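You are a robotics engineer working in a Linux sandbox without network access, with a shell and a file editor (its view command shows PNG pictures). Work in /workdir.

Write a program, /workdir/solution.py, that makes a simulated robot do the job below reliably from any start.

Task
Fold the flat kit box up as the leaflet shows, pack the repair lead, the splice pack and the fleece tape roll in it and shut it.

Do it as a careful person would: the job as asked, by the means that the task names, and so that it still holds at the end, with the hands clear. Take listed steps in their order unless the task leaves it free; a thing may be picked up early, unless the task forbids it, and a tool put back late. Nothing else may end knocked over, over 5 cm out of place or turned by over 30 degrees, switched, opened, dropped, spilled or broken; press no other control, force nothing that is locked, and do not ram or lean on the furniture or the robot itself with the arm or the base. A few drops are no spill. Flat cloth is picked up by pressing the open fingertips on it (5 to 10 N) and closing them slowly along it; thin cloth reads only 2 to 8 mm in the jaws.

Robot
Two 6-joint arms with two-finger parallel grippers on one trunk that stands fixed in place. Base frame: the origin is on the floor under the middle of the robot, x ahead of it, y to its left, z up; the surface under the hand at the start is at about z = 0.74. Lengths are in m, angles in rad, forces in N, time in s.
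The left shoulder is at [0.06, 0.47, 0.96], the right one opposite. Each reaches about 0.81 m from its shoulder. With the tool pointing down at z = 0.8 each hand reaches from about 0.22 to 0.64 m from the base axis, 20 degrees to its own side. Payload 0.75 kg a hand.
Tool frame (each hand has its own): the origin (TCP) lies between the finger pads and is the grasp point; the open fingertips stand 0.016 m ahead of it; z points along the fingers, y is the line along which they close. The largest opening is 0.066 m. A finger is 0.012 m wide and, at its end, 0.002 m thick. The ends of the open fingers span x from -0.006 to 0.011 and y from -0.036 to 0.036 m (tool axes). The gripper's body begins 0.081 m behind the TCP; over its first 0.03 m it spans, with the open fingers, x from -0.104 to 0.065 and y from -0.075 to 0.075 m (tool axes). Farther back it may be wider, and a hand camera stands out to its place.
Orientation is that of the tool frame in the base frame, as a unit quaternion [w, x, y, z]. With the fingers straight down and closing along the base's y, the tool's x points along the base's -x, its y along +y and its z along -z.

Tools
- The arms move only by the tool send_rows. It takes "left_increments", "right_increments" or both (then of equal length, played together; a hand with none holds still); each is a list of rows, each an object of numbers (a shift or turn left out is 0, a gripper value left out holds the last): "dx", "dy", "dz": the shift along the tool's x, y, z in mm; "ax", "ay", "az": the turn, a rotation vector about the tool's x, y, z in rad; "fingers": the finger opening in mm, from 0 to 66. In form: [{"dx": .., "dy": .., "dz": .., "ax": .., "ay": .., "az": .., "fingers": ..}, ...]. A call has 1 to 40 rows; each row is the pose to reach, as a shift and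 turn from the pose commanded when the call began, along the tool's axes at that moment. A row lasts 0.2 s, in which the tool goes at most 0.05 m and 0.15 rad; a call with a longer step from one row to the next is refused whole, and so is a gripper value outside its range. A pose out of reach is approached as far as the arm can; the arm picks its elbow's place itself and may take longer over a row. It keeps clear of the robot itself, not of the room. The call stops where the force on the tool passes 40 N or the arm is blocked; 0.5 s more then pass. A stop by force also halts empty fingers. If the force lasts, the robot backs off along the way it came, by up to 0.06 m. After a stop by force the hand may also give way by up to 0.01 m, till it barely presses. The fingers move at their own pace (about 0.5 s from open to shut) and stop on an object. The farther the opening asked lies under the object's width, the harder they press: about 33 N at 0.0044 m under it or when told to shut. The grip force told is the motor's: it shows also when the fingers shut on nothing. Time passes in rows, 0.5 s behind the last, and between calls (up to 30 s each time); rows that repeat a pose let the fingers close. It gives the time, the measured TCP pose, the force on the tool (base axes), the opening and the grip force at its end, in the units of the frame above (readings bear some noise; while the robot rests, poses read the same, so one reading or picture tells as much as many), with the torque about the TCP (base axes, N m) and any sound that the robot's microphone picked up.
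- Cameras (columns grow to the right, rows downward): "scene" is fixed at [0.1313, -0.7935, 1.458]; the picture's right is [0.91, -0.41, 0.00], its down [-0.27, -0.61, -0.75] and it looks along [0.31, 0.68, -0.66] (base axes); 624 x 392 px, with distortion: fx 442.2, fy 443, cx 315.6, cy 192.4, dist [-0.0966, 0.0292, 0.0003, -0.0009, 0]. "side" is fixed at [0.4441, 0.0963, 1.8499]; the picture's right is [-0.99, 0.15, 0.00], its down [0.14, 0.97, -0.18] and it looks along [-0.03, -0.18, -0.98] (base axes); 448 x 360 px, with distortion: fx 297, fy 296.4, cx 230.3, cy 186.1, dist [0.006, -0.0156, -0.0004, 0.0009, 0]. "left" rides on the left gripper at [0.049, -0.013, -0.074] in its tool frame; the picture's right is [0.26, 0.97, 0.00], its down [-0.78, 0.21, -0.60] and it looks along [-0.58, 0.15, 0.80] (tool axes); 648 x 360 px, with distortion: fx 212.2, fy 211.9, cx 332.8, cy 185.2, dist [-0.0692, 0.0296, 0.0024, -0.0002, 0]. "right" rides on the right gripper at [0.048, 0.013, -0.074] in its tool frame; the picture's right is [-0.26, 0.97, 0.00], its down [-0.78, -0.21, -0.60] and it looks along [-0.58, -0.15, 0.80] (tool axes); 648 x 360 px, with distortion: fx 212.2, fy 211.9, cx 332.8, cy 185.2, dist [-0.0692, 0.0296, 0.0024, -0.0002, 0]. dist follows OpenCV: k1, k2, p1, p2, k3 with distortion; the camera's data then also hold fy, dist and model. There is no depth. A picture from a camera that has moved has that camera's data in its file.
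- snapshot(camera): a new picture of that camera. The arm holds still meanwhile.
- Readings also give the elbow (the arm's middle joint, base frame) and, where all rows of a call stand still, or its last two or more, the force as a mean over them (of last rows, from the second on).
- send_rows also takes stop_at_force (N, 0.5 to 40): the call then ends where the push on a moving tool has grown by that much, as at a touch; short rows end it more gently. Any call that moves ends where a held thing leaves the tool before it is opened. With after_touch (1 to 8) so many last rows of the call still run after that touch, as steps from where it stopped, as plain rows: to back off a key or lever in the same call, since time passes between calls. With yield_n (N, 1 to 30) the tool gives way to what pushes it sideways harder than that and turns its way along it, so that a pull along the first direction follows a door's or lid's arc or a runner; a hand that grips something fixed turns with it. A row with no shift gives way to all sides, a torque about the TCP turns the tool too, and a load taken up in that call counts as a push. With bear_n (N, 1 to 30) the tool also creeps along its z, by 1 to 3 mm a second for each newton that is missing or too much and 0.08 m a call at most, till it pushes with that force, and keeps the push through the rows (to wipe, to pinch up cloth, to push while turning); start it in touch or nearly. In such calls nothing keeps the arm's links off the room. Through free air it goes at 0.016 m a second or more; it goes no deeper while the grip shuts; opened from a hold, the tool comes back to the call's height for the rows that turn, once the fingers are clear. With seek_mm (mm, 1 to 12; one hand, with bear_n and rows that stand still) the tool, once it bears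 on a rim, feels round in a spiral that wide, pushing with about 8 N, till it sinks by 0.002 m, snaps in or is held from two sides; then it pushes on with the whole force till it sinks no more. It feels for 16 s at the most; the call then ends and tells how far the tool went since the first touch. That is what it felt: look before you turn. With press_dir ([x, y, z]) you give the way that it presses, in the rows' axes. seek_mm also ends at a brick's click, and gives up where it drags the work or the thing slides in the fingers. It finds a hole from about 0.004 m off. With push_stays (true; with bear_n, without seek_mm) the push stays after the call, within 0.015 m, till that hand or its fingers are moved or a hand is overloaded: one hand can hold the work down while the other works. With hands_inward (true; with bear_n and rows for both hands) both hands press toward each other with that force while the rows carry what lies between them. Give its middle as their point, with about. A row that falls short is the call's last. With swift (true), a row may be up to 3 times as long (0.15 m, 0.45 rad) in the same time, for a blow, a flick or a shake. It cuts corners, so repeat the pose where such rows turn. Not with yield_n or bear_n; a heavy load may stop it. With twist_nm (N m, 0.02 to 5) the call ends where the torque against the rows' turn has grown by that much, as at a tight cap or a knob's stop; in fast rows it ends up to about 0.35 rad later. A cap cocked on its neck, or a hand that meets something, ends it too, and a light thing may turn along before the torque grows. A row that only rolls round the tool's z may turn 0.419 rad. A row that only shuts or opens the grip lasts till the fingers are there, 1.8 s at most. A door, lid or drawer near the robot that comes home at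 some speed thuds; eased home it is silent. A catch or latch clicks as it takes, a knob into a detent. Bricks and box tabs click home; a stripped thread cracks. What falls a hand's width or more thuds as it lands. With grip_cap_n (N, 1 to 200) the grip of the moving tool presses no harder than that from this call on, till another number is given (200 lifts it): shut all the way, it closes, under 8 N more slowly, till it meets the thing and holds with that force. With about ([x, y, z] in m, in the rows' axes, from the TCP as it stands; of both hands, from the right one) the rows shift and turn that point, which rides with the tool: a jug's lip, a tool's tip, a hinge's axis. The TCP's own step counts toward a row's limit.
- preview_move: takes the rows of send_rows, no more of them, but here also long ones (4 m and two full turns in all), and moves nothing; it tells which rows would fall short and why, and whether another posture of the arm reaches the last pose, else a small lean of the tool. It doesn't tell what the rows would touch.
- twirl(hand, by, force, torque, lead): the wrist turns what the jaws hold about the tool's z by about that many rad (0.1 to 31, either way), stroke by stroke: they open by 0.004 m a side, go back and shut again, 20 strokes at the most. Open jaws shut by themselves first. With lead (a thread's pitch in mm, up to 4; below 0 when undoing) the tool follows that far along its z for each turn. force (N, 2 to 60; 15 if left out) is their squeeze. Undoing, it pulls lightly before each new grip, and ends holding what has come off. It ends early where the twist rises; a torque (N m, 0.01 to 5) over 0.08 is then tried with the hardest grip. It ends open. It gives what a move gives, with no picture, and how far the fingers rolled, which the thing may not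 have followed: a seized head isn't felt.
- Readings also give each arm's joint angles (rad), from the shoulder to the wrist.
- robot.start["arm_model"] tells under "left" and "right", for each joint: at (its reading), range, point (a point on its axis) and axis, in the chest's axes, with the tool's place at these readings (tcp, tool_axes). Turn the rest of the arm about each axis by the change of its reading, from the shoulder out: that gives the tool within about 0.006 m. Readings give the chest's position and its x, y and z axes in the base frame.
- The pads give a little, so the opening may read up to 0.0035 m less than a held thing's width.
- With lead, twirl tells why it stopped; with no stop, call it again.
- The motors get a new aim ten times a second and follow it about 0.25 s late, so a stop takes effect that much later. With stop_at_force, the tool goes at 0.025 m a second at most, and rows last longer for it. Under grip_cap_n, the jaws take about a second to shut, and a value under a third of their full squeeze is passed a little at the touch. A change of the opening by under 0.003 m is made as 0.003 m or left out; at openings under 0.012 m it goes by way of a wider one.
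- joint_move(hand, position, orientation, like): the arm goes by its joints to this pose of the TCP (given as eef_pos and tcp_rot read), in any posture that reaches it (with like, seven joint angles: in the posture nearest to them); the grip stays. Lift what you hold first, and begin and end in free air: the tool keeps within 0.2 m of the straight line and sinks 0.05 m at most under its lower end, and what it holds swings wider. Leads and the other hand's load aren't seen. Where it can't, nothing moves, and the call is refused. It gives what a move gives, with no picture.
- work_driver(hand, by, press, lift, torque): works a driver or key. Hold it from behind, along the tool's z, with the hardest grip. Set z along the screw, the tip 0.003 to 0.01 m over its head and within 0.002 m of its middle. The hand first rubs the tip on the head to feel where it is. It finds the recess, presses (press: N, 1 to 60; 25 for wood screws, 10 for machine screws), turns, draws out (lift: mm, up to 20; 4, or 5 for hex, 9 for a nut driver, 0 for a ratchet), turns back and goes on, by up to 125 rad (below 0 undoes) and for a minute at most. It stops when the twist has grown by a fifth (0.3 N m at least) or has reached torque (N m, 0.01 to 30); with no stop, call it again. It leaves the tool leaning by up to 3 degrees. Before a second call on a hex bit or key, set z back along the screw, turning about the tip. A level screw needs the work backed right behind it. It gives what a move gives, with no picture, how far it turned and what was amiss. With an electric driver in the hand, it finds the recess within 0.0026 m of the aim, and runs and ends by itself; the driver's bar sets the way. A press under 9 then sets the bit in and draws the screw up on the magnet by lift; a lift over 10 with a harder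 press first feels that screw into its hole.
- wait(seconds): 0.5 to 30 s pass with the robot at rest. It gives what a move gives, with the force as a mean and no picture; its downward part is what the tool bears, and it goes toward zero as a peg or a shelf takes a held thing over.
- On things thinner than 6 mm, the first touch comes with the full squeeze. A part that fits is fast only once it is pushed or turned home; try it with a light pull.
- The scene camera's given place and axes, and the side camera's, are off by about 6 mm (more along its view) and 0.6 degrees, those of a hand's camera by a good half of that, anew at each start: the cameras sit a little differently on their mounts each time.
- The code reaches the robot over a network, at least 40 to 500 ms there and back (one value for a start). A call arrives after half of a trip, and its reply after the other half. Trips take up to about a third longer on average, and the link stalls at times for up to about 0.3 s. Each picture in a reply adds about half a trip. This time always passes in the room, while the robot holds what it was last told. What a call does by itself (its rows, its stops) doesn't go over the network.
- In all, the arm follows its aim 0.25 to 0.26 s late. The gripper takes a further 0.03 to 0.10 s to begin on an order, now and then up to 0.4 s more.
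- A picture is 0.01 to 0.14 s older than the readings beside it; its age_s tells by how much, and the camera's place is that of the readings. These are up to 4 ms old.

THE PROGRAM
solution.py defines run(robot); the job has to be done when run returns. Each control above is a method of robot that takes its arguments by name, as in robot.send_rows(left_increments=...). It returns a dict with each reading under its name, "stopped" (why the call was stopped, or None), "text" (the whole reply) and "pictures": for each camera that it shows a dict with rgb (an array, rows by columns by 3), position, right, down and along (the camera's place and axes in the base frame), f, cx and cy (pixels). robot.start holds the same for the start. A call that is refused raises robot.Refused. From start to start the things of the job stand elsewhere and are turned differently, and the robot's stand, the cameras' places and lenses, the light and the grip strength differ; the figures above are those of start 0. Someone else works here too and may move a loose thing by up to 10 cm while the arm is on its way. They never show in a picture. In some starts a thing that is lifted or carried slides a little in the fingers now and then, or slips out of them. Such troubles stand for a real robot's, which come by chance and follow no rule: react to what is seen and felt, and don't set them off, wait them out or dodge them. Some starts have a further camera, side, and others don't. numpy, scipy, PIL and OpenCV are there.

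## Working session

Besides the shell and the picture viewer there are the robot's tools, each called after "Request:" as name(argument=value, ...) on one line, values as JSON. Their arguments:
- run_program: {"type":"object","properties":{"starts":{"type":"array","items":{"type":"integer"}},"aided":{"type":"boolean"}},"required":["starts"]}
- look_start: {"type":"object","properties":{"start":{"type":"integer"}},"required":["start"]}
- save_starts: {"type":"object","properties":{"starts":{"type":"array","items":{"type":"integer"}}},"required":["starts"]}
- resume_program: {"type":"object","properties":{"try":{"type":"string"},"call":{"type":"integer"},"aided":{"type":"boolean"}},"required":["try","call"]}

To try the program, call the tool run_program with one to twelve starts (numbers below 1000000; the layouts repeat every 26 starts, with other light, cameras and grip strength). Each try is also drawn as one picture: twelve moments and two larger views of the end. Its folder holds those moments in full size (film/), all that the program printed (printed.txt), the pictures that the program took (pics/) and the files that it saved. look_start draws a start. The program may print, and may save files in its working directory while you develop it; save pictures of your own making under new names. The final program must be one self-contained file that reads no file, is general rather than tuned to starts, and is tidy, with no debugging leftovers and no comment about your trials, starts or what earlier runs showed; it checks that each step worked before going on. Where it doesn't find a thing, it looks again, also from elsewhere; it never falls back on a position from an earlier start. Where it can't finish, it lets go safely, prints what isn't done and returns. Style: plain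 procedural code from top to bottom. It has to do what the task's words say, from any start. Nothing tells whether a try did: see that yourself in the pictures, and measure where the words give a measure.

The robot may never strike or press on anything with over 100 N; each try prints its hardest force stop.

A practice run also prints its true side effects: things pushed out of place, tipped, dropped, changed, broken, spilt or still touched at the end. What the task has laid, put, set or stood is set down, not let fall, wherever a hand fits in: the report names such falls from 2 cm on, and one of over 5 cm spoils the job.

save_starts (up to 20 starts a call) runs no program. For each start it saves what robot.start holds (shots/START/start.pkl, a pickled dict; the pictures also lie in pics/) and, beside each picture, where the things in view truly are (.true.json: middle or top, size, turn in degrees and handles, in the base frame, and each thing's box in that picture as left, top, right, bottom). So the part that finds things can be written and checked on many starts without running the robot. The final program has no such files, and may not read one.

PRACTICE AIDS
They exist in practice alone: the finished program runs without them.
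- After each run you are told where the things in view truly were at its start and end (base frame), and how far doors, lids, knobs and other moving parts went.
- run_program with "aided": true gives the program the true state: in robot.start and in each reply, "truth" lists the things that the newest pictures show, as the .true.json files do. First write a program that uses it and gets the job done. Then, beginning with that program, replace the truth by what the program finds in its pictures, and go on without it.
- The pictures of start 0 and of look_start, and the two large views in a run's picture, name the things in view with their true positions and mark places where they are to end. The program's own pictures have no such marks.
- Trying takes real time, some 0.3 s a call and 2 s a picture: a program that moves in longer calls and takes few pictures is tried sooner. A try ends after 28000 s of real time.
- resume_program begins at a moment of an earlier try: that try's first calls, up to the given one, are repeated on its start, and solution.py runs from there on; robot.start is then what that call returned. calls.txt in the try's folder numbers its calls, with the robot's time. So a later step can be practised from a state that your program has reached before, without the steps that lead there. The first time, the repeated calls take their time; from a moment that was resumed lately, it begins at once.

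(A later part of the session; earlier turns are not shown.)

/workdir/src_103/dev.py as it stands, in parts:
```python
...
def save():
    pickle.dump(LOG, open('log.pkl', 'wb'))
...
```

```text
truly, parts that move: flat kit box right lid wing turns from 90 (shut) to 0 (open) degrees: 0 at the start, 0 to 154.4 on the way, 92 at the end; flat kit box left back ear turns from 90 (shut) to 0 (open) degrees: 0 at the start, -26.1 to 154.7 on the way, 89.4 at the end; flat kit box left side turns from 90 (shut) to 0 (open) degrees: 0 at the start, 0 to 145.5 on the way, 89.7 at the end; flat kit box left lid wing turns from 90 (shut) to 0 (open) degrees: 0 at the start, 0 to 153.7 on the way, 90.9 at the end; flat kit box back wall turns from 90 (shut) to 0 (open) degrees: -0 at the start, -0.5 to 90.5 on the way, 87.5 at the end; flat kit box right back ear turns from 90 (shut) to 0 (open) degrees: 0 at the start, -27.9 to 155 on the way, 89.4 at the end; flat kit box lid flap turns from 90 (shut) to 0 (open) degrees: 0 at the start, -6.5 to 126.6 on the way, 85.3 at the end; flat kit box lid turns from 90 (shut) to 0 (open) degrees: -0 at the start, -4 to 94.5 on the way, 94.4 at the end
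The box is folded, packed and shut.

start 139: the program ran to its end; ended at 1178 s after 632 calls; force stops 1, the hardest at 40 N; side effects: none; picture: runs/103_start139/film.png
truly, at the start (base frame, m): flat kit box middle [0.404, 0.144, 0.741], turned -176.0 degrees; repair lead middle [0.404, 0.47, 0.75], turned 87.0 degrees; flat kit box inside top [0.404, 0.142, 0.743], turned -176.0 degrees; splice pack middle [0.727, 0.319, 0.751], turned -109.0 degrees; fleece tape roll middle [0.558, -0.323, 0.749], turned -8.0 degrees; flat kit box right back ear middle [0.288, 0.01, 0.741], turned to 0.0 degrees (shut 90.0, open 0.0); flat kit box right lid wing middle [0.306, -0.113, 0.741], turned to 0.0 degrees (shut 90.0, open 0.0); flat kit box back wall middle [0.413, 0.018, 0.741], turned to -0.0 degrees (shut 90.0, open 0.0); flat kit box lid middle [0.421, -0.102, 0.741], turned to 0.0 degrees (shut 90.0, open 0.0); flat kit box right side middle [0.278, 0.135, 0.741], turned to 0.0 degrees (shut 90.0, open 0.0); flat kit box lid flap middle [0.429, -0.218, 0.741], turned to 0.0 degrees (shut 90.0, open 0.0); flat kit box inner wall middle [0.391, 0.323, 0.741], turned to 0.0 degrees (shut 90.0, open 0.0); flat kit box wall top middle [0.393, 0.297, 0.741], turned to -0.0 degrees (shut 90.0, open 0.0); flat kit box front wall middle [0.395, 0.269, 0.741], turned to -0.0 degrees (shut 90.0, open 0.0); flat kit box left back ear middle [0.538, 0.028, 0.741], turned to 0.0 degrees (shut 90.0, open 0.0); flat kit box right front ear middle [0.27, 0.262, 0.741], turned to -0.0 degrees (shut 90.0, open 0.0)
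truly, at the end (base frame, m): flat kit box middle [0.401, -0.003, 0.741], turned 178.0 degrees; repair lead middle [0.361, -0.001, 0.753], turned -91.0 degrees; flat kit box inside top [0.401, -0.005, 0.743], turned 178.0 degrees; splice pack middle [0.443, 0.028, 0.754], turned 89.0 degrees; fleece tape roll middle [0.439, -0.053, 0.752], turned 62.0 degrees; flat kit box wall top middle [0.404, 0.096, 0.79], turned to 85.0 degrees (shut 90.0, open 0.0); flat kit box back wall middle [0.398, -0.106, 0.766], turned to 87.5 degrees (shut 90.0, open 0.0); flat kit box front wall middle [0.404, 0.099, 0.766], turned to 89.5 degrees (shut 90.0, open 0.0); flat kit box left back ear middle [0.472, -0.104, 0.766], turned to 89.4 degrees (shut 90.0, open 0.0); flat kit box inner wall middle [0.404, 0.092, 0.767], turned to 95.0 degrees (shut 90.0, open 0.0); flat kit box left front ear middle [0.476, 0.093, 0.766], turned to 89.6 degrees (shut 90.0, open 0.0); flat kit box right front ear middle [0.332, 0.098, 0.765], turned to 89.6 degrees (shut 90.0, open 0.0); flat kit box lid flap middle [0.404, 0.088, 0.763], turned to 84.2 degrees (shut 90.0, open 0.0); flat kit box right back ear middle [0.324, -0.099, 0.765], turned to 89.4 degrees (shut 90.0, open 0.0); harness clip middle [0.779, -0.496, 0.752], turned -20.0 degrees
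truly, parts that move: flat kit box right back ear turns from 90 (shut) to 0 (open) degrees: 0 at the start, -27 to 152.3 on the way, 89.4 at the end; flat kit box right lid wing turns from 90 (shut) to 0 (open) degrees: 0 at the start, 0 to 157.9 on the way, 94.1 at the end; flat kit box back wall turns from 90 (shut) to 0 (open) degrees: -0 at the start, -0.3 to 90.5 on the way, 87.5 at the end; flat kit box lid turns from 90 (shut) to 0 (open) degrees: 0 at the start, -4.3 to 94.5 on the way, 94.4 at the end; flat kit box right side turns from 90 (shut) to 0 (open) degrees: 0 at the start, 0 to 145.9 on the way, 90.3 at the end; flat kit box lid flap turns from 90 (shut) to 0 (open) degrees: 0 at the start, -10 to 104.9 on the way, 84.2 at the end; flat kit box inner wall turns from 90 (shut) to 0 (open) degrees: 0 at the start, 0 to 110.1 on the way, 95 at the end; flat kit box wall top turns from 90 (shut) to 0 (open) degrees: -0 at the start, -0 to 98.3 on the way, 85 at the end
The box is folded, packed and shut.

start 140: the program ran to its end; ended at 965 s after 546 calls; force stops 0; side effects: none; picture: runs/103_start140/film.png
truly, at the start (base frame, m): flat kit box middle [0.495, -0.048, 0.741], turned 5.0 degrees; repair lead middle [0.441, 0.443, 0.75], turned -164.0 degrees; flat kit box inside top [0.495, -0.046, 0.743], turned 5.0 degrees; splice pack middle [0.644, 0.406, 0.751], turned 166.0 degrees; fleece tape roll middle [0.535, -0.428, 0.749], turned -154.0 degrees; flat kit box left lid wing middle [0.36, 0.192, 0.741], turned to 0.0 degrees (shut 90.0, open 0.0); flat kit box lid middle [0.476, 0.198, 0.741], turned to 0.0 degrees (shut 90.0, open 0.0); flat kit box left back ear middle [0.36, 0.067, 0.741], turned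 to 0.0 degrees (shut 90.0, open 0.0); flat kit box left front ear middle [0.38, -0.185, 0.741], turned to -0.0 degrees (shut 90.0, open 0.0); flat kit box left side middle [0.37, -0.058, 0.741], turned to 0.0 degrees (shut 90.0, open 0.0); flat kit box back wall middle [0.485, 0.077, 0.741], turned to -0.0 degrees (shut 90.0, open 0.0); flat kit box lid flap middle [0.467, 0.313, 0.741], turned to 0.0 degrees (shut 90.0, open 0.0); flat kit box front wall middle [0.505, -0.173, 0.741], turned to -0.0 degrees (shut 90.0, open 0.0); flat kit box wall top middle [0.507, -0.201, 0.741], turned to -0.0 degrees (shut 90.0, open 0.0); flat kit box right lid wing middle [0.591, 0.21, 0.741], turned to 0.0 degrees (shut 90.0, open 0.0); flat kit box inner wall middle [0.509, -0.227, 0.741], turned to 0.0 degrees (shut 90.0, open 0.0)
truly, at the end (base frame, m): flat kit box middle [0.403, 0.001, 0.741], turned 0.0 degrees; repair lead middle [0.362, 0.006, 0.753], turned 91.0 degrees; flat kit box inside top [0.403, 0.003, 0.743], turned 0.0 degrees; splice pack middle [0.439, 0.042, 0.754], turned -90.0 degrees; fleece tape roll middle [0.443, -0.046, 0.752], turned -69.0 degrees; flat kit box wall top middle [0.403, -0.097, 0.79], turned to 85.2 degrees (shut 90.0, open 0.0); flat kit box front wall middle [0.403, -0.101, 0.766], turned to 89.4 degrees (shut 90.0, open 0.0); flat kit box back wall middle [0.403, 0.104, 0.766], turned to 87.5 degrees (shut 90.0, open 0.0); flat kit box inner wall middle [0.403, -0.094, 0.767], turned to 94.0 degrees (shut 90.0, open 0.0); flat kit box right front ear middle [0.476, -0.097, 0.766], turned to 89.6 degrees (shut 90.0, open 0.0); flat kit box right back ear middle [0.477, 0.1, 0.766], turned to 89.4 degrees (shut 90.0, open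 0.0); flat kit box lid flap middle [0.403, -0.089, 0.763], turned to 85.3 degrees (shut 90.0, open 0.0); flat kit box left front ear middle [0.331, -0.097, 0.765], turned to 89.6 degrees (shut 90.0, open 0.0); flat kit box left back ear middle [0.329, 0.099, 0.765], turned to 89.5 degrees (shut 90.0, open 0.0)
truly, parts that move: flat kit box left lid wing turns from 90 (shut) to 0 (open) degrees: 0 at the start, 0 to 156.1 on the way, 93.2 at the end; flat kit box lid turns from 90 (shut) to 0 (open) degrees: 0 at the start, -9.5 to 94.5 on the way, 94.4 at the end; flat kit box left back ear turns from 90 (shut) to 0 (open) degrees: 0 at the start, -24.4 to 155.8 on the way, 89.5 at the end; flat kit box left front ear turns from 90 (shut) to 0 (open) degrees: -0 at the start, -24.4 to 137.1 on the way, 89.6 at the end; flat kit box left side turns from 90 (shut) to 0 (open) degrees: 0 at the start, 0 to 144.9 on the way, 90.9 at the end; flat kit box back wall turns from 90 (shut) to 0 (open) degrees: -0 at the start, -0.9 to 90.6 on the way, 87.5 at the end; flat kit box lid flap turns from 90 (shut) to 0 (open) degrees: 0 at the start, -9.4 to 107.4 on the way, 85.3 at the end; flat kit box front wall turns from 90 (shut) to 0 (open) degrees: -0 at the start, -0.1 to 90.7 on the way, 89.4 at the end
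The box is folded, packed and shut.

start 141: the program ran to its end; ended at 1197 s after 602 calls; force stops 0; side effects: none; picture: runs/103_start141/film.png
truly, at the start (base frame, m): flat kit box middle [0.445, 0.111, 0.741], turned 161.0 degrees; repair lead middle [0.361, 0.432, 0.75], turned -170.0 degrees; flat kit box inside top [0.445, 0.109, 0.743], turned 161.0 degrees; splice pack middle [0.651, 0.46, 0.751], turned 76.0 degrees; fleece tape roll middle [0.471, -0.293, 0.749], turned 35.0 degrees; flat kit box right back ear middle [0.286, 0.033, 0.741], turned to 0.0 degrees (shut 90.0, open 0.0); flat kit box right lid wing middle [0.255, -0.088, 0.741], turned to 0.0 degrees (shut 90.0, open 0.0); flat kit box back wall middle [0.405, -0.008, 0.741], turned to -0.0 degrees (shut 90.0, open 0.0); flat kit box lid middle [0.366, -0.122, 0.741], turned to 0.0 degrees (shut 90.0, open 0.0); flat kit box right side middle [0.326, 0.151, 0.741], turned to 0.0 degrees (shut 90.0, open 0.0); flat kit box inner wall middle [0.503, 0.281, 0.741], turned to 0.0 degrees (shut 90.0, open 0.0); flat kit box wall top middle [0.494, 0.256, 0.741], turned to -0.0 degrees (shut 90.0, open 0.0); flat kit box front wall middle [0.485, 0.23, 0.741], turned to -0.0 degrees (shut 90.0, open 0.0); flat kit box right front ear middle [0.367, 0.272, 0.741], turned to -0.0 degrees (shut 90.0, open 0.0); flat kit box lid flap middle [0.329, -0.232, 0.741], turned to 0.0 degrees (shut 90.0, open 0.0); flat kit box left back ear middle [0.524, -0.048, 0.741], turned to 0.0 degrees (shut 90.0, open 0.0)
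truly, at the end (base frame, m): flat kit box middle [0.399, 0.0, 0.741], turned 180.0 degrees; repair lead middle [0.355, -0.002, 0.753], turned 89.0 degrees; splice pack middle [0.432, 0.033, 0.754], turned -89.0 degrees; fleece tape roll middle [0.435, -0.055, 0.752], turned 93.0 degrees; flat kit box wall top middle [0.4, 0.098, 0.79], turned to 84.5 degrees (shut 90.0, open 0.0); flat kit box front wall middle [0.4, 0.102, 0.766], turned to 89.4 degrees (shut 90.0, open 0.0); flat kit box back wall middle [0.398, -0.103, 0.766], turned to 87.5 degrees (shut 90.0, open 0.0); flat kit box inner wall middle [0.4, 0.094, 0.767], turned to 94.6 degrees (shut 90.0, open 0.0); flat kit box left front ear middle [0.472, 0.098, 0.766], turned to 89.6 degrees (shut 90.0, open 0.0); flat kit box left back ear middle [0.473, -0.099, 0.766], turned to 89.4 degrees (shut 90.0, open 0.0); flat kit box lid flap middle [0.4, 0.09, 0.763], turned to 85.3 degrees (shut 90.0, open 0.0); flat kit box right front ear middle [0.327, 0.099, 0.766], turned to 89.6 degrees (shut 90.0, open 0.0); flat kit box right back ear middle [0.323, -0.098, 0.765], turned to 89.4 degrees (shut 90.0, open 0.0); harness clip middle [0.779, -0.496, 0.752], turned -20.0 degrees
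truly, parts that move: flat kit box right back ear turns from 90 (shut) to 0 (open) degrees: 0 at the start, -18.5 to 152.6 on the way, 89.4 at the end; flat kit box right lid wing turns from 90 (shut) to 0 (open) degrees: 0 at the start, 0 to 157.5 on the way, 93.8 at the end; flat kit box back wall turns from 90 (shut) to 0 (open) degrees: -0 at the start, -0.2 to 90.5 on the way, 87.5 at the end; flat kit box lid turns from 90 (shut) to 0 (open) degrees: 0 at the start, -3.4 to 94.5 on the way, 94.4 at the end; flat kit box right side turns from 90 (shut) to 0 (open) degrees: 0 at the start, 0 to 142.8 on the way, 90 at the end; flat kit box inner wall turns from 90 (shut) to 0 (open) degrees: 0 at the start, 0 to 110 on the way, 94.6 at the end; flat kit box wall top turns from 90 (shut) to 0 (open) degrees: -0 at the start, -0 to 98.3 on the way, 84.5 at the end; flat kit box front wall turns from 90 (shut) to 0 (open) degrees: -0 at the start, -0.1 to 90.6 on the way, 89.4 at the end
The box is folded, packed and shut.

start 142: the program ran to its end; ended at 1080 s after 583 calls; force stops 0; side effects: none; picture: runs/103_start142/film.png
truly, at the start (base frame, m): flat kit box middle [0.403, 0.143, 0.741], turned 159.0 degrees; repair lead middle [0.589, 0.449, 0.75], turned 13.0 degrees; flat kit box inside top [0.403, 0.141, 0.743], turned 159.0 degrees; splice pack middle [0.329, 0.453, 0.751], turned 126.0 degrees; fleece tape roll middle [0.473, -0.42, 0.749], turned 28.0 degrees; flat kit box back wall middle [0.357, 0.026, 0.741], turned to -0.0 degrees (shut 90.0, open 0.0); flat kit box lid middle [0.314, -0.087, 0.741], turned to 0.0 degrees (shut 90.0, open 0.0); flat kit box left back ear middle [0.475, -0.019, 0.741],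 turned to 0.0 degrees (shut 90.0, open 0.0); flat kit box left lid wing middle [0.421, -0.132, 0.741], turned to 0.0 degrees (shut 90.0, open 0.0); flat kit box right back ear middle [0.241, 0.072, 0.741], turned to 0.0 degrees (shut 90.0, open 0.0); flat kit box right lid wing middle [0.205, -0.048, 0.741], turned to 0.0 degrees (shut 90.0, open 0.0); flat kit box left side middle [0.52, 0.097, 0.741], turned to 0.0 degrees (shut 90.0, open 0.0); flat kit box lid flap middle [0.272, -0.195, 0.741], turned to 0.0 degrees (shut 90.0, open 0.0); flat kit box right front ear middle [0.332, 0.307, 0.741], turned to -0.0 degrees (shut 90.0, open 0.0); flat kit box right side middle [0.286, 0.188, 0.741], turned to 0.0 degrees (shut 90.0, open 0.0); flat kit box wall top middle [0.459, 0.286, 0.741], turned to -0.0 degrees (shut 90.0, open 0.0)
truly, at the end (base frame, m): flat kit box middle [0.407, 0.003, 0.741], turned -180.0 degrees; repair lead middle [0.366, -0.005, 0.753], turned -89.0 degrees; flat kit box inside top [0.407, 0.001, 0.743], turned -180.0 degrees; splice pack middle [0.447, 0.039, 0.754], turned 90.0 degrees; fleece tape roll middle [0.451, -0.048, 0.752], turned 111.0 degrees; flat kit box wall top middle [0.406, 0.102, 0.79], turned to 83.9 degrees (shut 90.0, open 0.0); flat kit box back wall middle [0.407, -0.1, 0.766], turned to 87.5 degrees (shut 90.0, open 0.0); flat kit box front wall middle [0.406, 0.105, 0.766], turned to 89.4 degrees (shut 90.0, open 0.0); flat kit box left back ear middle [0.481, -0.095, 0.766], turned to 89.5 degrees (shut 90.0, open 0.0); flat kit box inner wall middle [0.406, 0.098, 0.767], turned to 95.2 degrees (shut 90.0, open 0.0); flat kit box left front ear middle [0.479, 0.102, 0.766], turned to 89.6 degrees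 (shut 90.0, open 0.0); flat kit box lid flap middle [0.406, 0.093, 0.764], turned to 85.6 degrees (shut 90.0, open 0.0); flat kit box right back ear middle [0.332, -0.095, 0.765], turned to 89.5 degrees (shut 90.0, open 0.0); flat kit box right front ear middle [0.334, 0.101, 0.765], turned to 89.6 degrees (shut 90.0, open 0.0); harness clip middle [0.779, -0.446, 0.752], turned -20.0 degrees
truly, parts that move: flat kit box back wall turns from 90 (shut) to 0 (open) degrees: -0 at the start, -0.3 to 90.6 on the way, 87.5 at the end; flat kit box lid turns from 90 (shut) to 0 (open) degrees: 0 at the start, -2.8 to 94.1 on the way, 94.1 at the end; flat kit box left back ear turns from 90 (shut) to 0 (open) degrees: 0 at the start, -37.9 to 158.6 on the way, 89.5 at the end; flat kit box left lid wing turns from 90 (shut) to 0 (open) degrees: 0 at the start, -0.5 to 156.5 on the way, 88.7 at the end; flat kit box right back ear turns from 90 (shut) to 0 (open) degrees: 0 at the start, -18.7 to 155 on the way, 89.5 at the end; flat kit box right lid wing turns from 90 (shut) to 0 (open) degrees: 0 at the start, -0.8 to 154 on the way, 90.3 at the end; flat kit box left side turns from 90 (shut) to 0 (open) degrees: 0 at the start, 0 to 149.1 on the way, 89.5 at the end; flat kit box lid flap turns from 90 (shut) to 0 (open) degrees: 0 at the start, -5.5 to 115.9 on the way, 85.6 at the end
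The box is folded, packed and shut.
```

```bash
cd /workdir && cmp solution.py clean_103.py && echo same && ls runs | grep '^103' && ls runs/103_start133 && wc -l solution.py
```

```text
same
103_start133
103_start134
103_start135
103_start136
103_start137
103_start138
103_start139
103_start140
103_start141
103_start142
calls.txt
film
film.png
pics
printed.txt
solution.py
1845 solution.py
```

View /workdir/runs/103_start133/film.png

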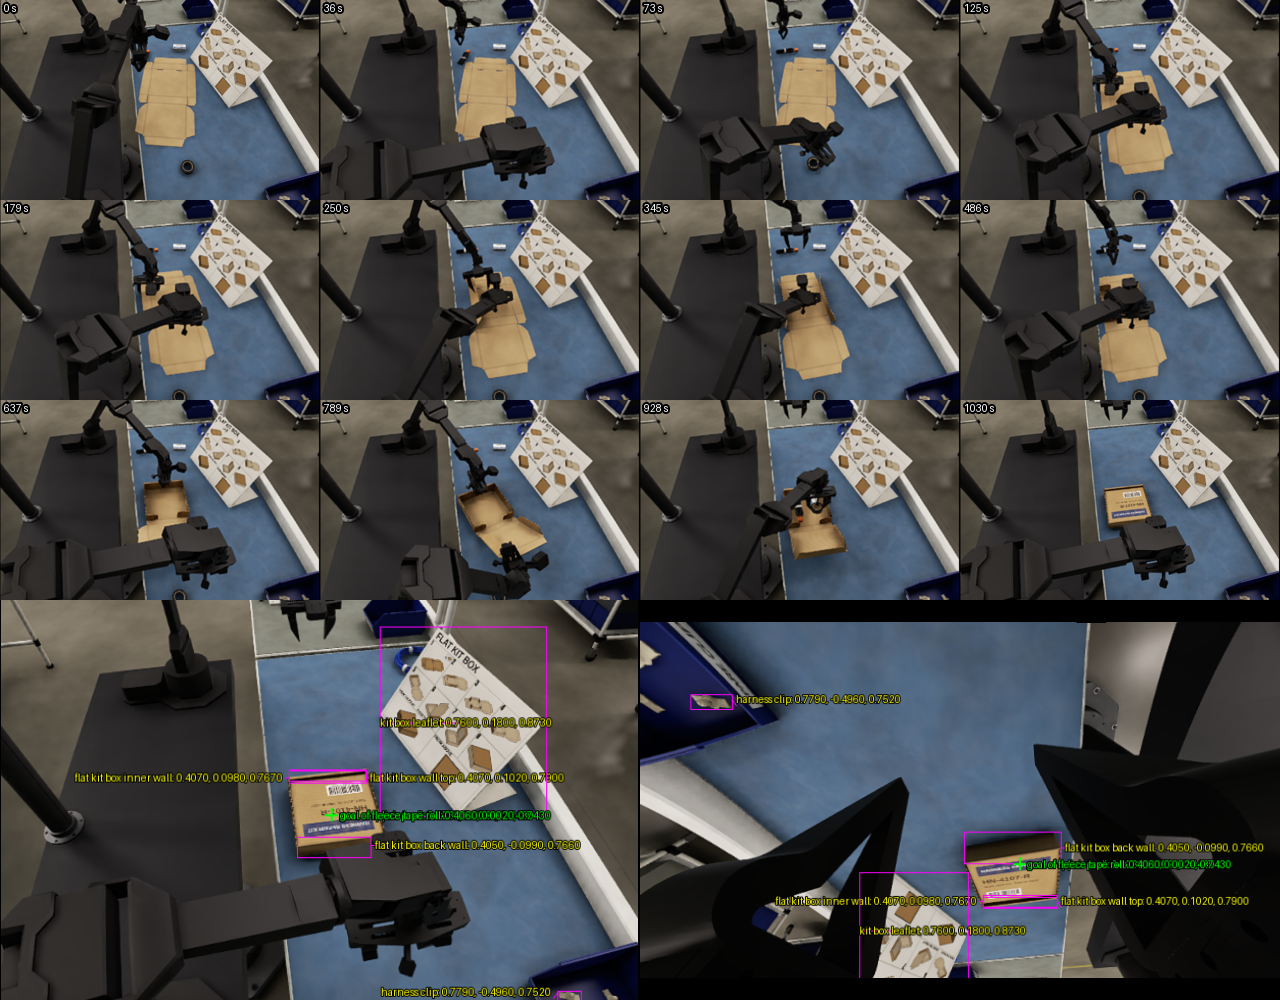

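View /workdir/runs/103_start138/film.png

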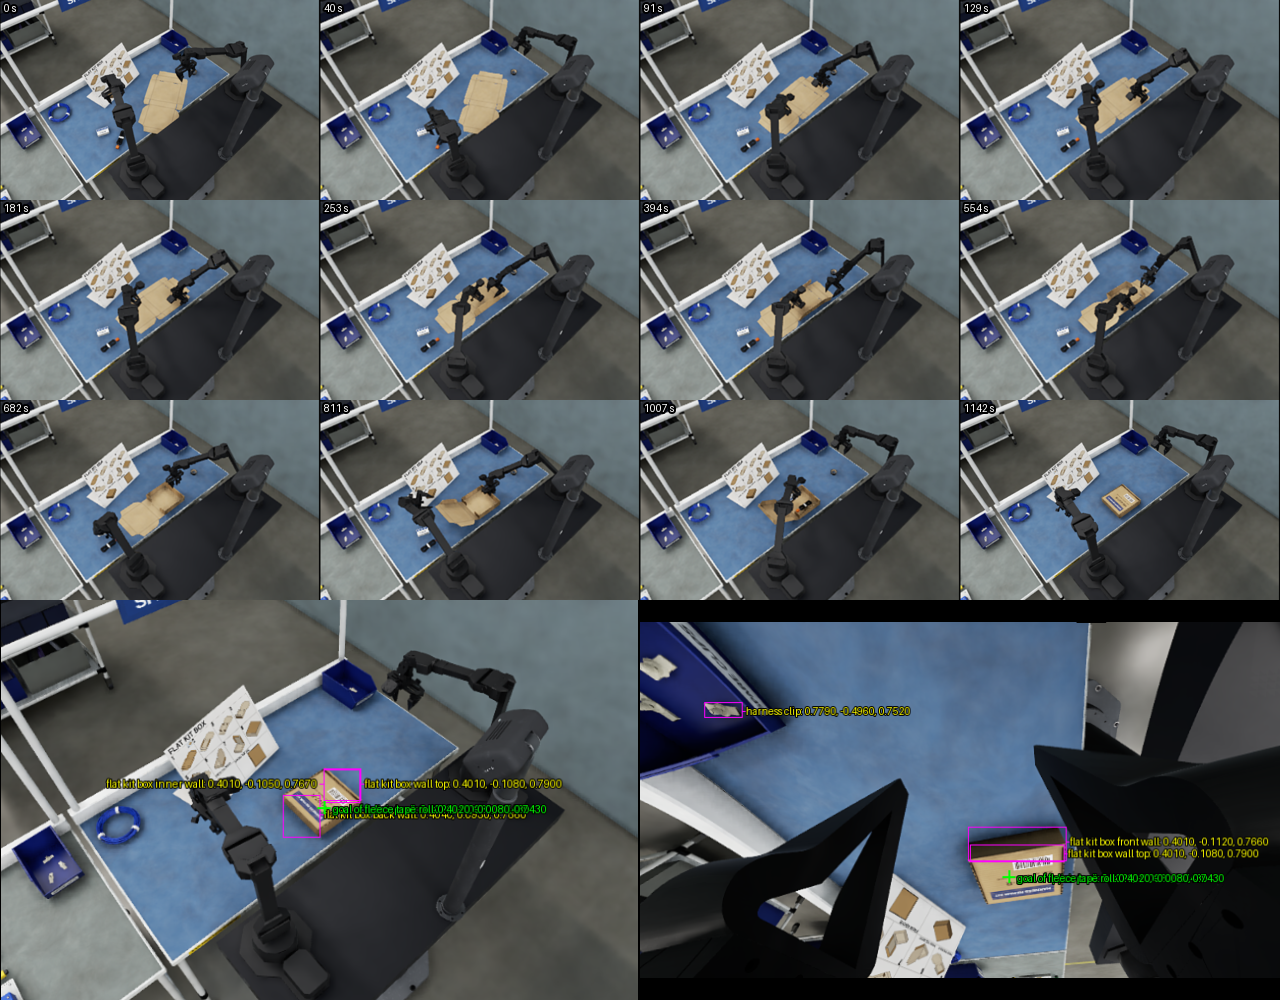

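```bash
cd /workdir && for s in 133 134 135 136 137 138 139 140 141 142; do echo "== $s"; wc -l < runs/103_start$s/calls.txt; cat runs/103_start$s/printed.txt | tail -n 8; grep -n -i -E 'stop|force' runs/103_start$s/calls.txt | grep -v stop_at_force | head; done; head -n 12 runs/103_start133/calls.txt | cut -c1-250; ls runs/103_start133/film
```

```text
== 133
614
The box is folded, packed and shut.
== 134
605
The box is folded, packed and shut.
== 135
613
The box is folded, packed and shut.
== 136
554
The box is folded, packed and shut.
== 137
568
The box is folded, packed and shut.
== 138
656
The box is folded, packed and shut.
== 139
632
The box is folded, packed and shut.
== 140
546
The box is folded, packed and shut.
== 141
602
The box is folded, packed and shut.
== 142
583
The box is folded, packed and shut.
1 3.6 s send_rows
2 3.6 s snapshot
3 3.8 s snapshot
4 5.8 s send_rows
5 5.8 s snapshot
6 5.9 s snapshot
7 9.6 s send_rows
8 9.6 s snapshot
9 9.7 s snapshot
10 12.7 s send_rows
11 12.7 s snapshot
12 12.8 s snapshot
00_0s.png
01_36s.png
02_73s.png
03_125s.png
04_179s.png
05_250s.png
06_345s.png
07_486s.png
08_637s.png
09_789s.png
10_928s.png
11_1030s.png
```

```bash
cd /workdir && python3 - <<'E'
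from PIL import Image, ImageDraw
import glob
W,H=640,400
M=Image.new('RGB',(W*3,H*4))
for i,s in enumerate(range(133,143)):
    f=sorted(glob.glob(f'runs/103_start{s}/film/*.png'))[-1]
    im=Image.open(f).convert('RGB').resize((W,H))
    ImageDraw.Draw(im).text((5,20),str(s),fill=(255,255,0))
    M.paste(im,((i%3)*W,(i//3)*H))
M.save('ends_103.png')
E
grep -n -E 'open\(|np\.load|imread|pickle|truth|imwrite' solution.py | head
```

```text
(no output)
```

View /workdir/ends_103.png

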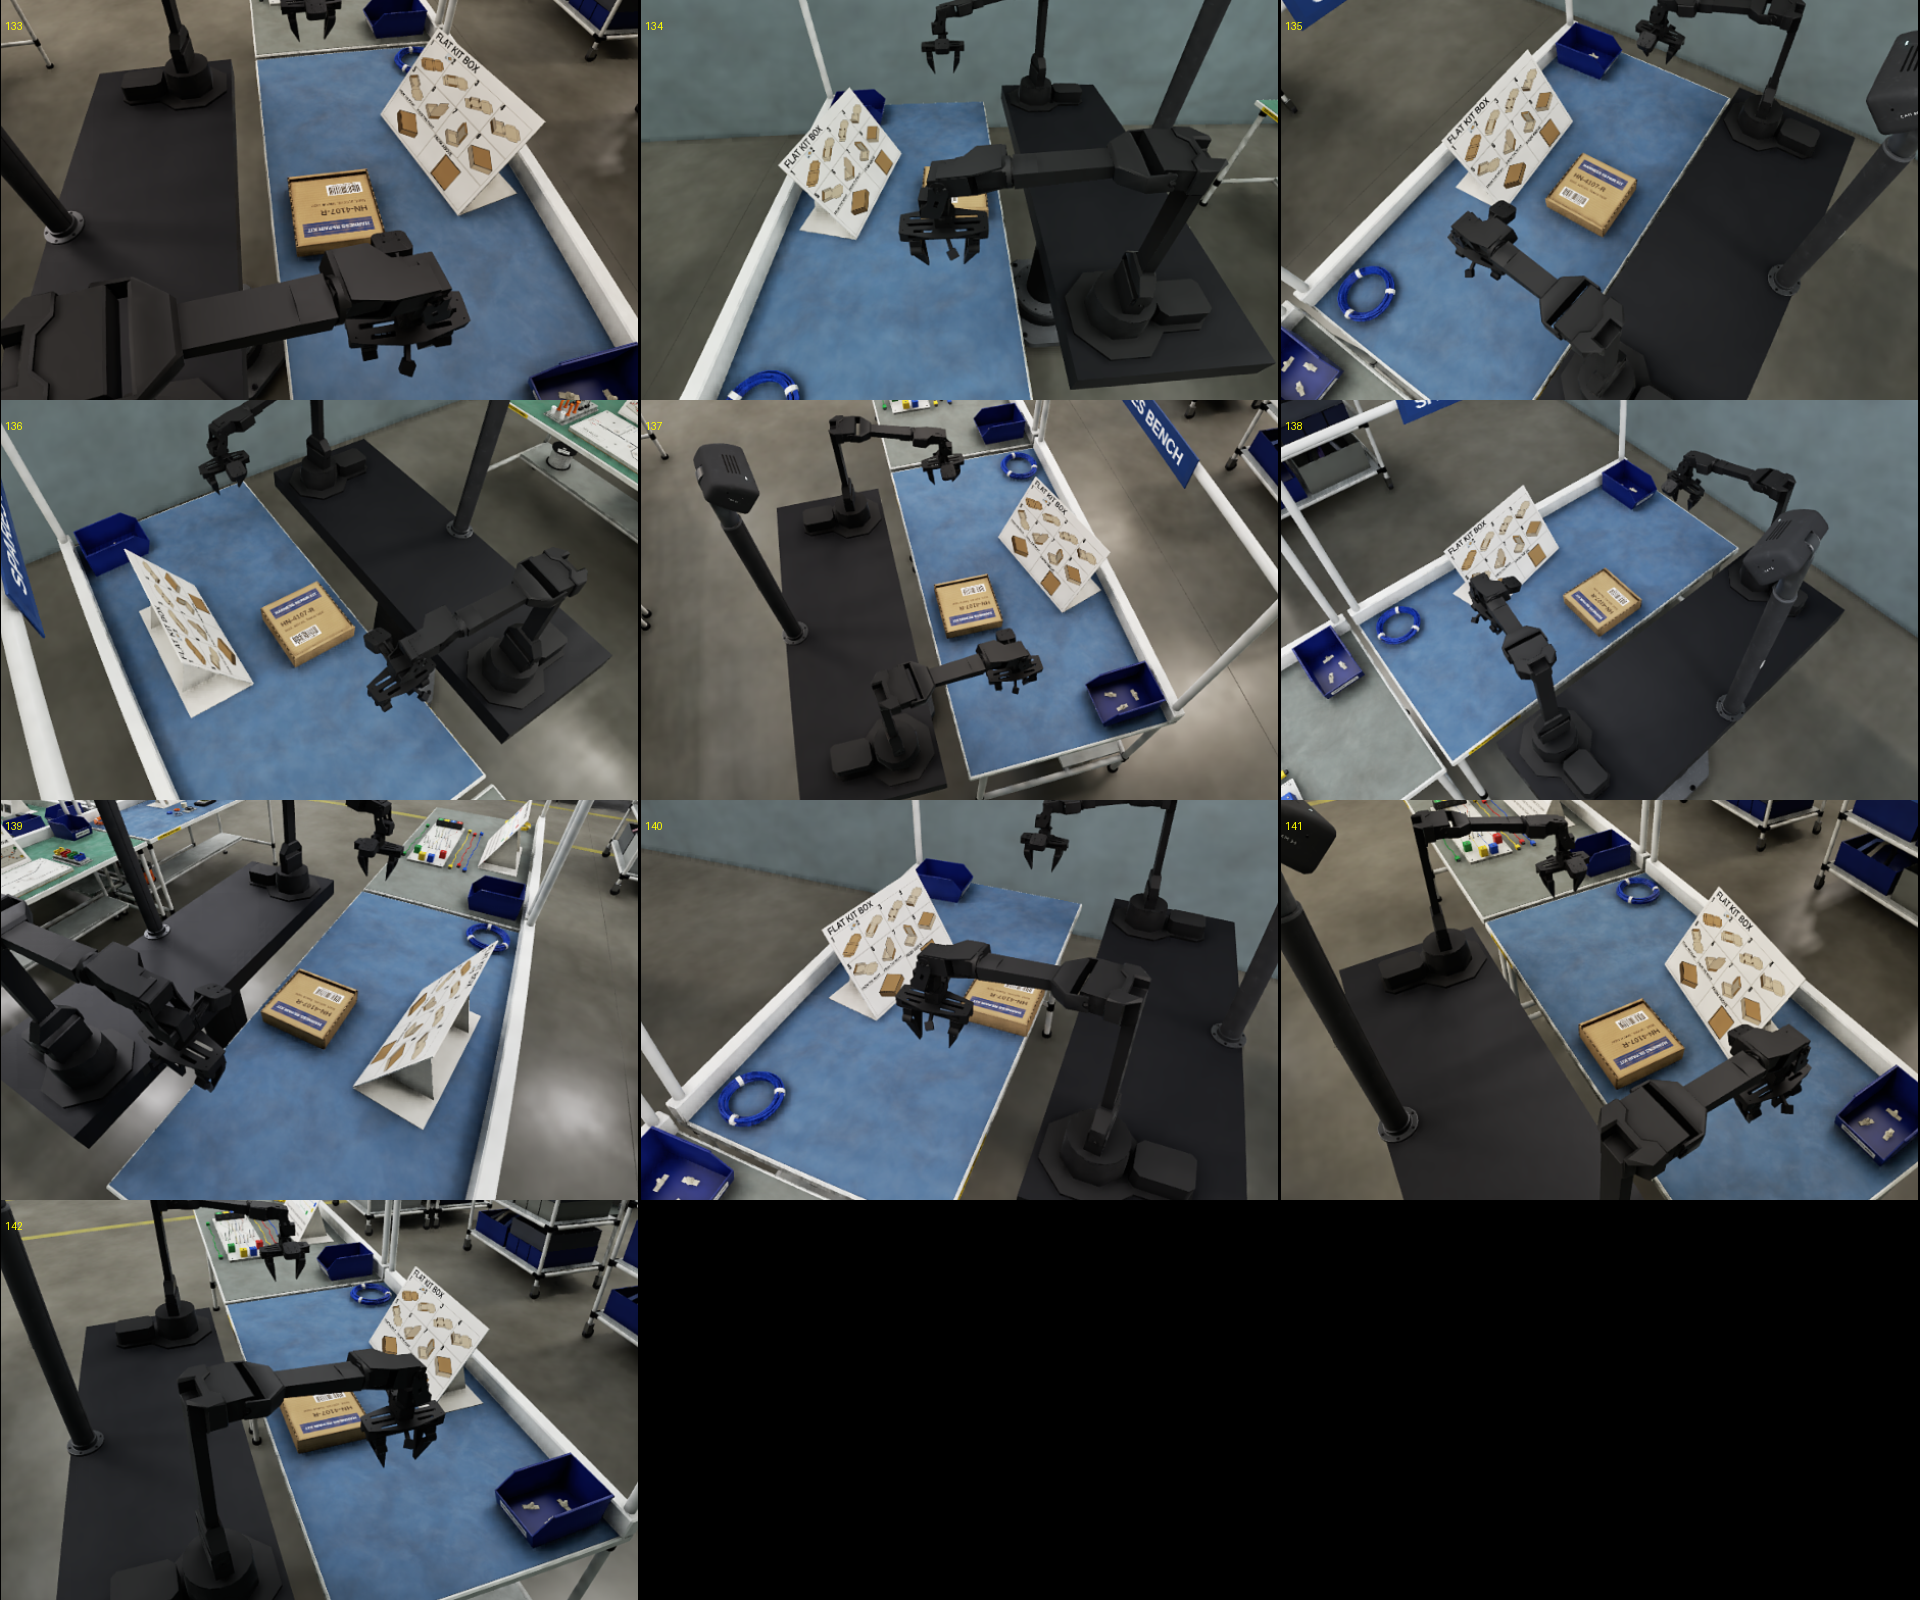

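View /workdir/runs/103_start134/film.png

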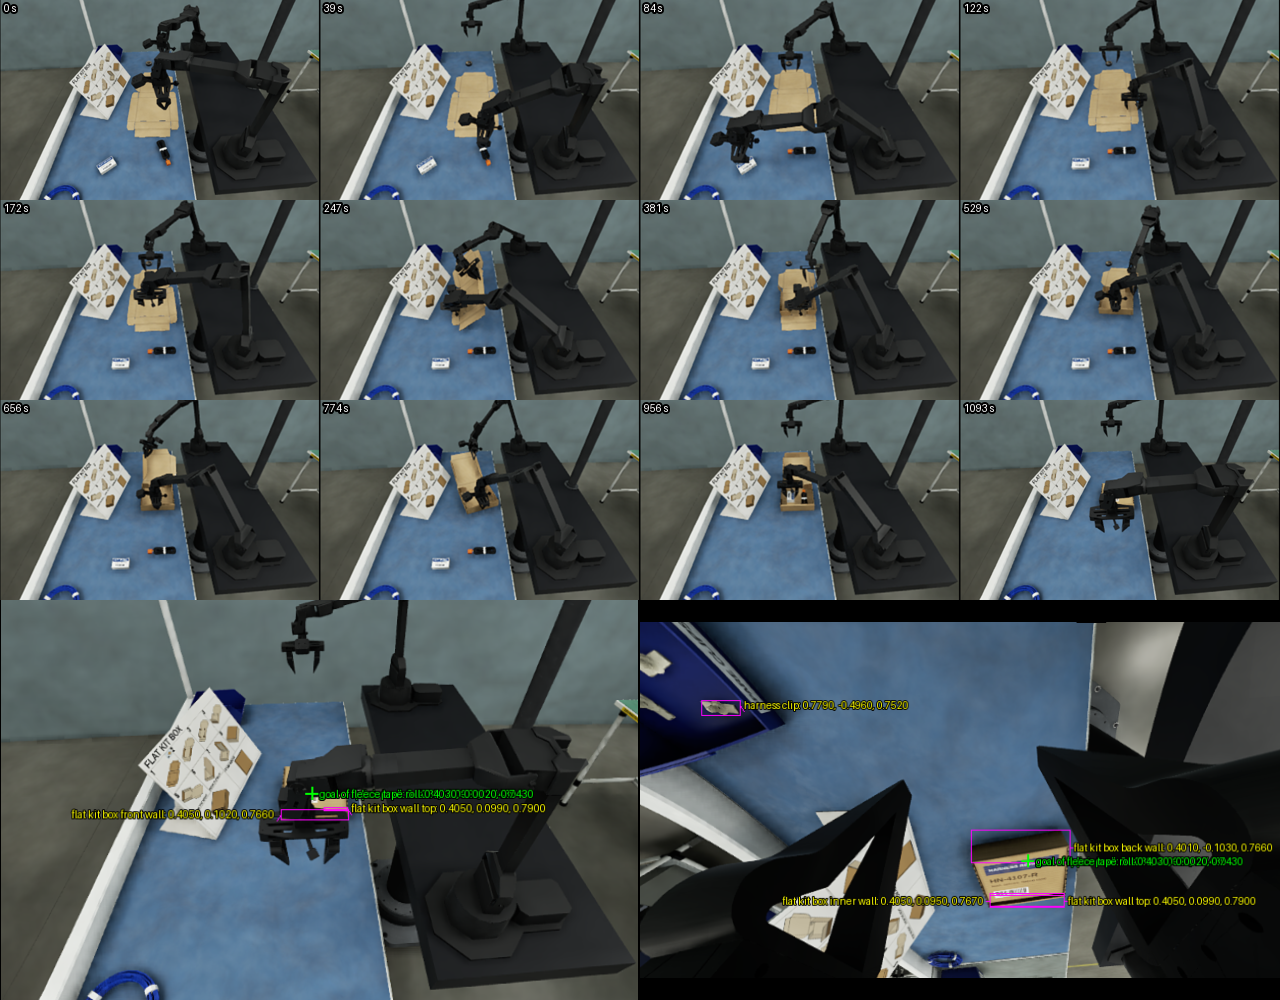

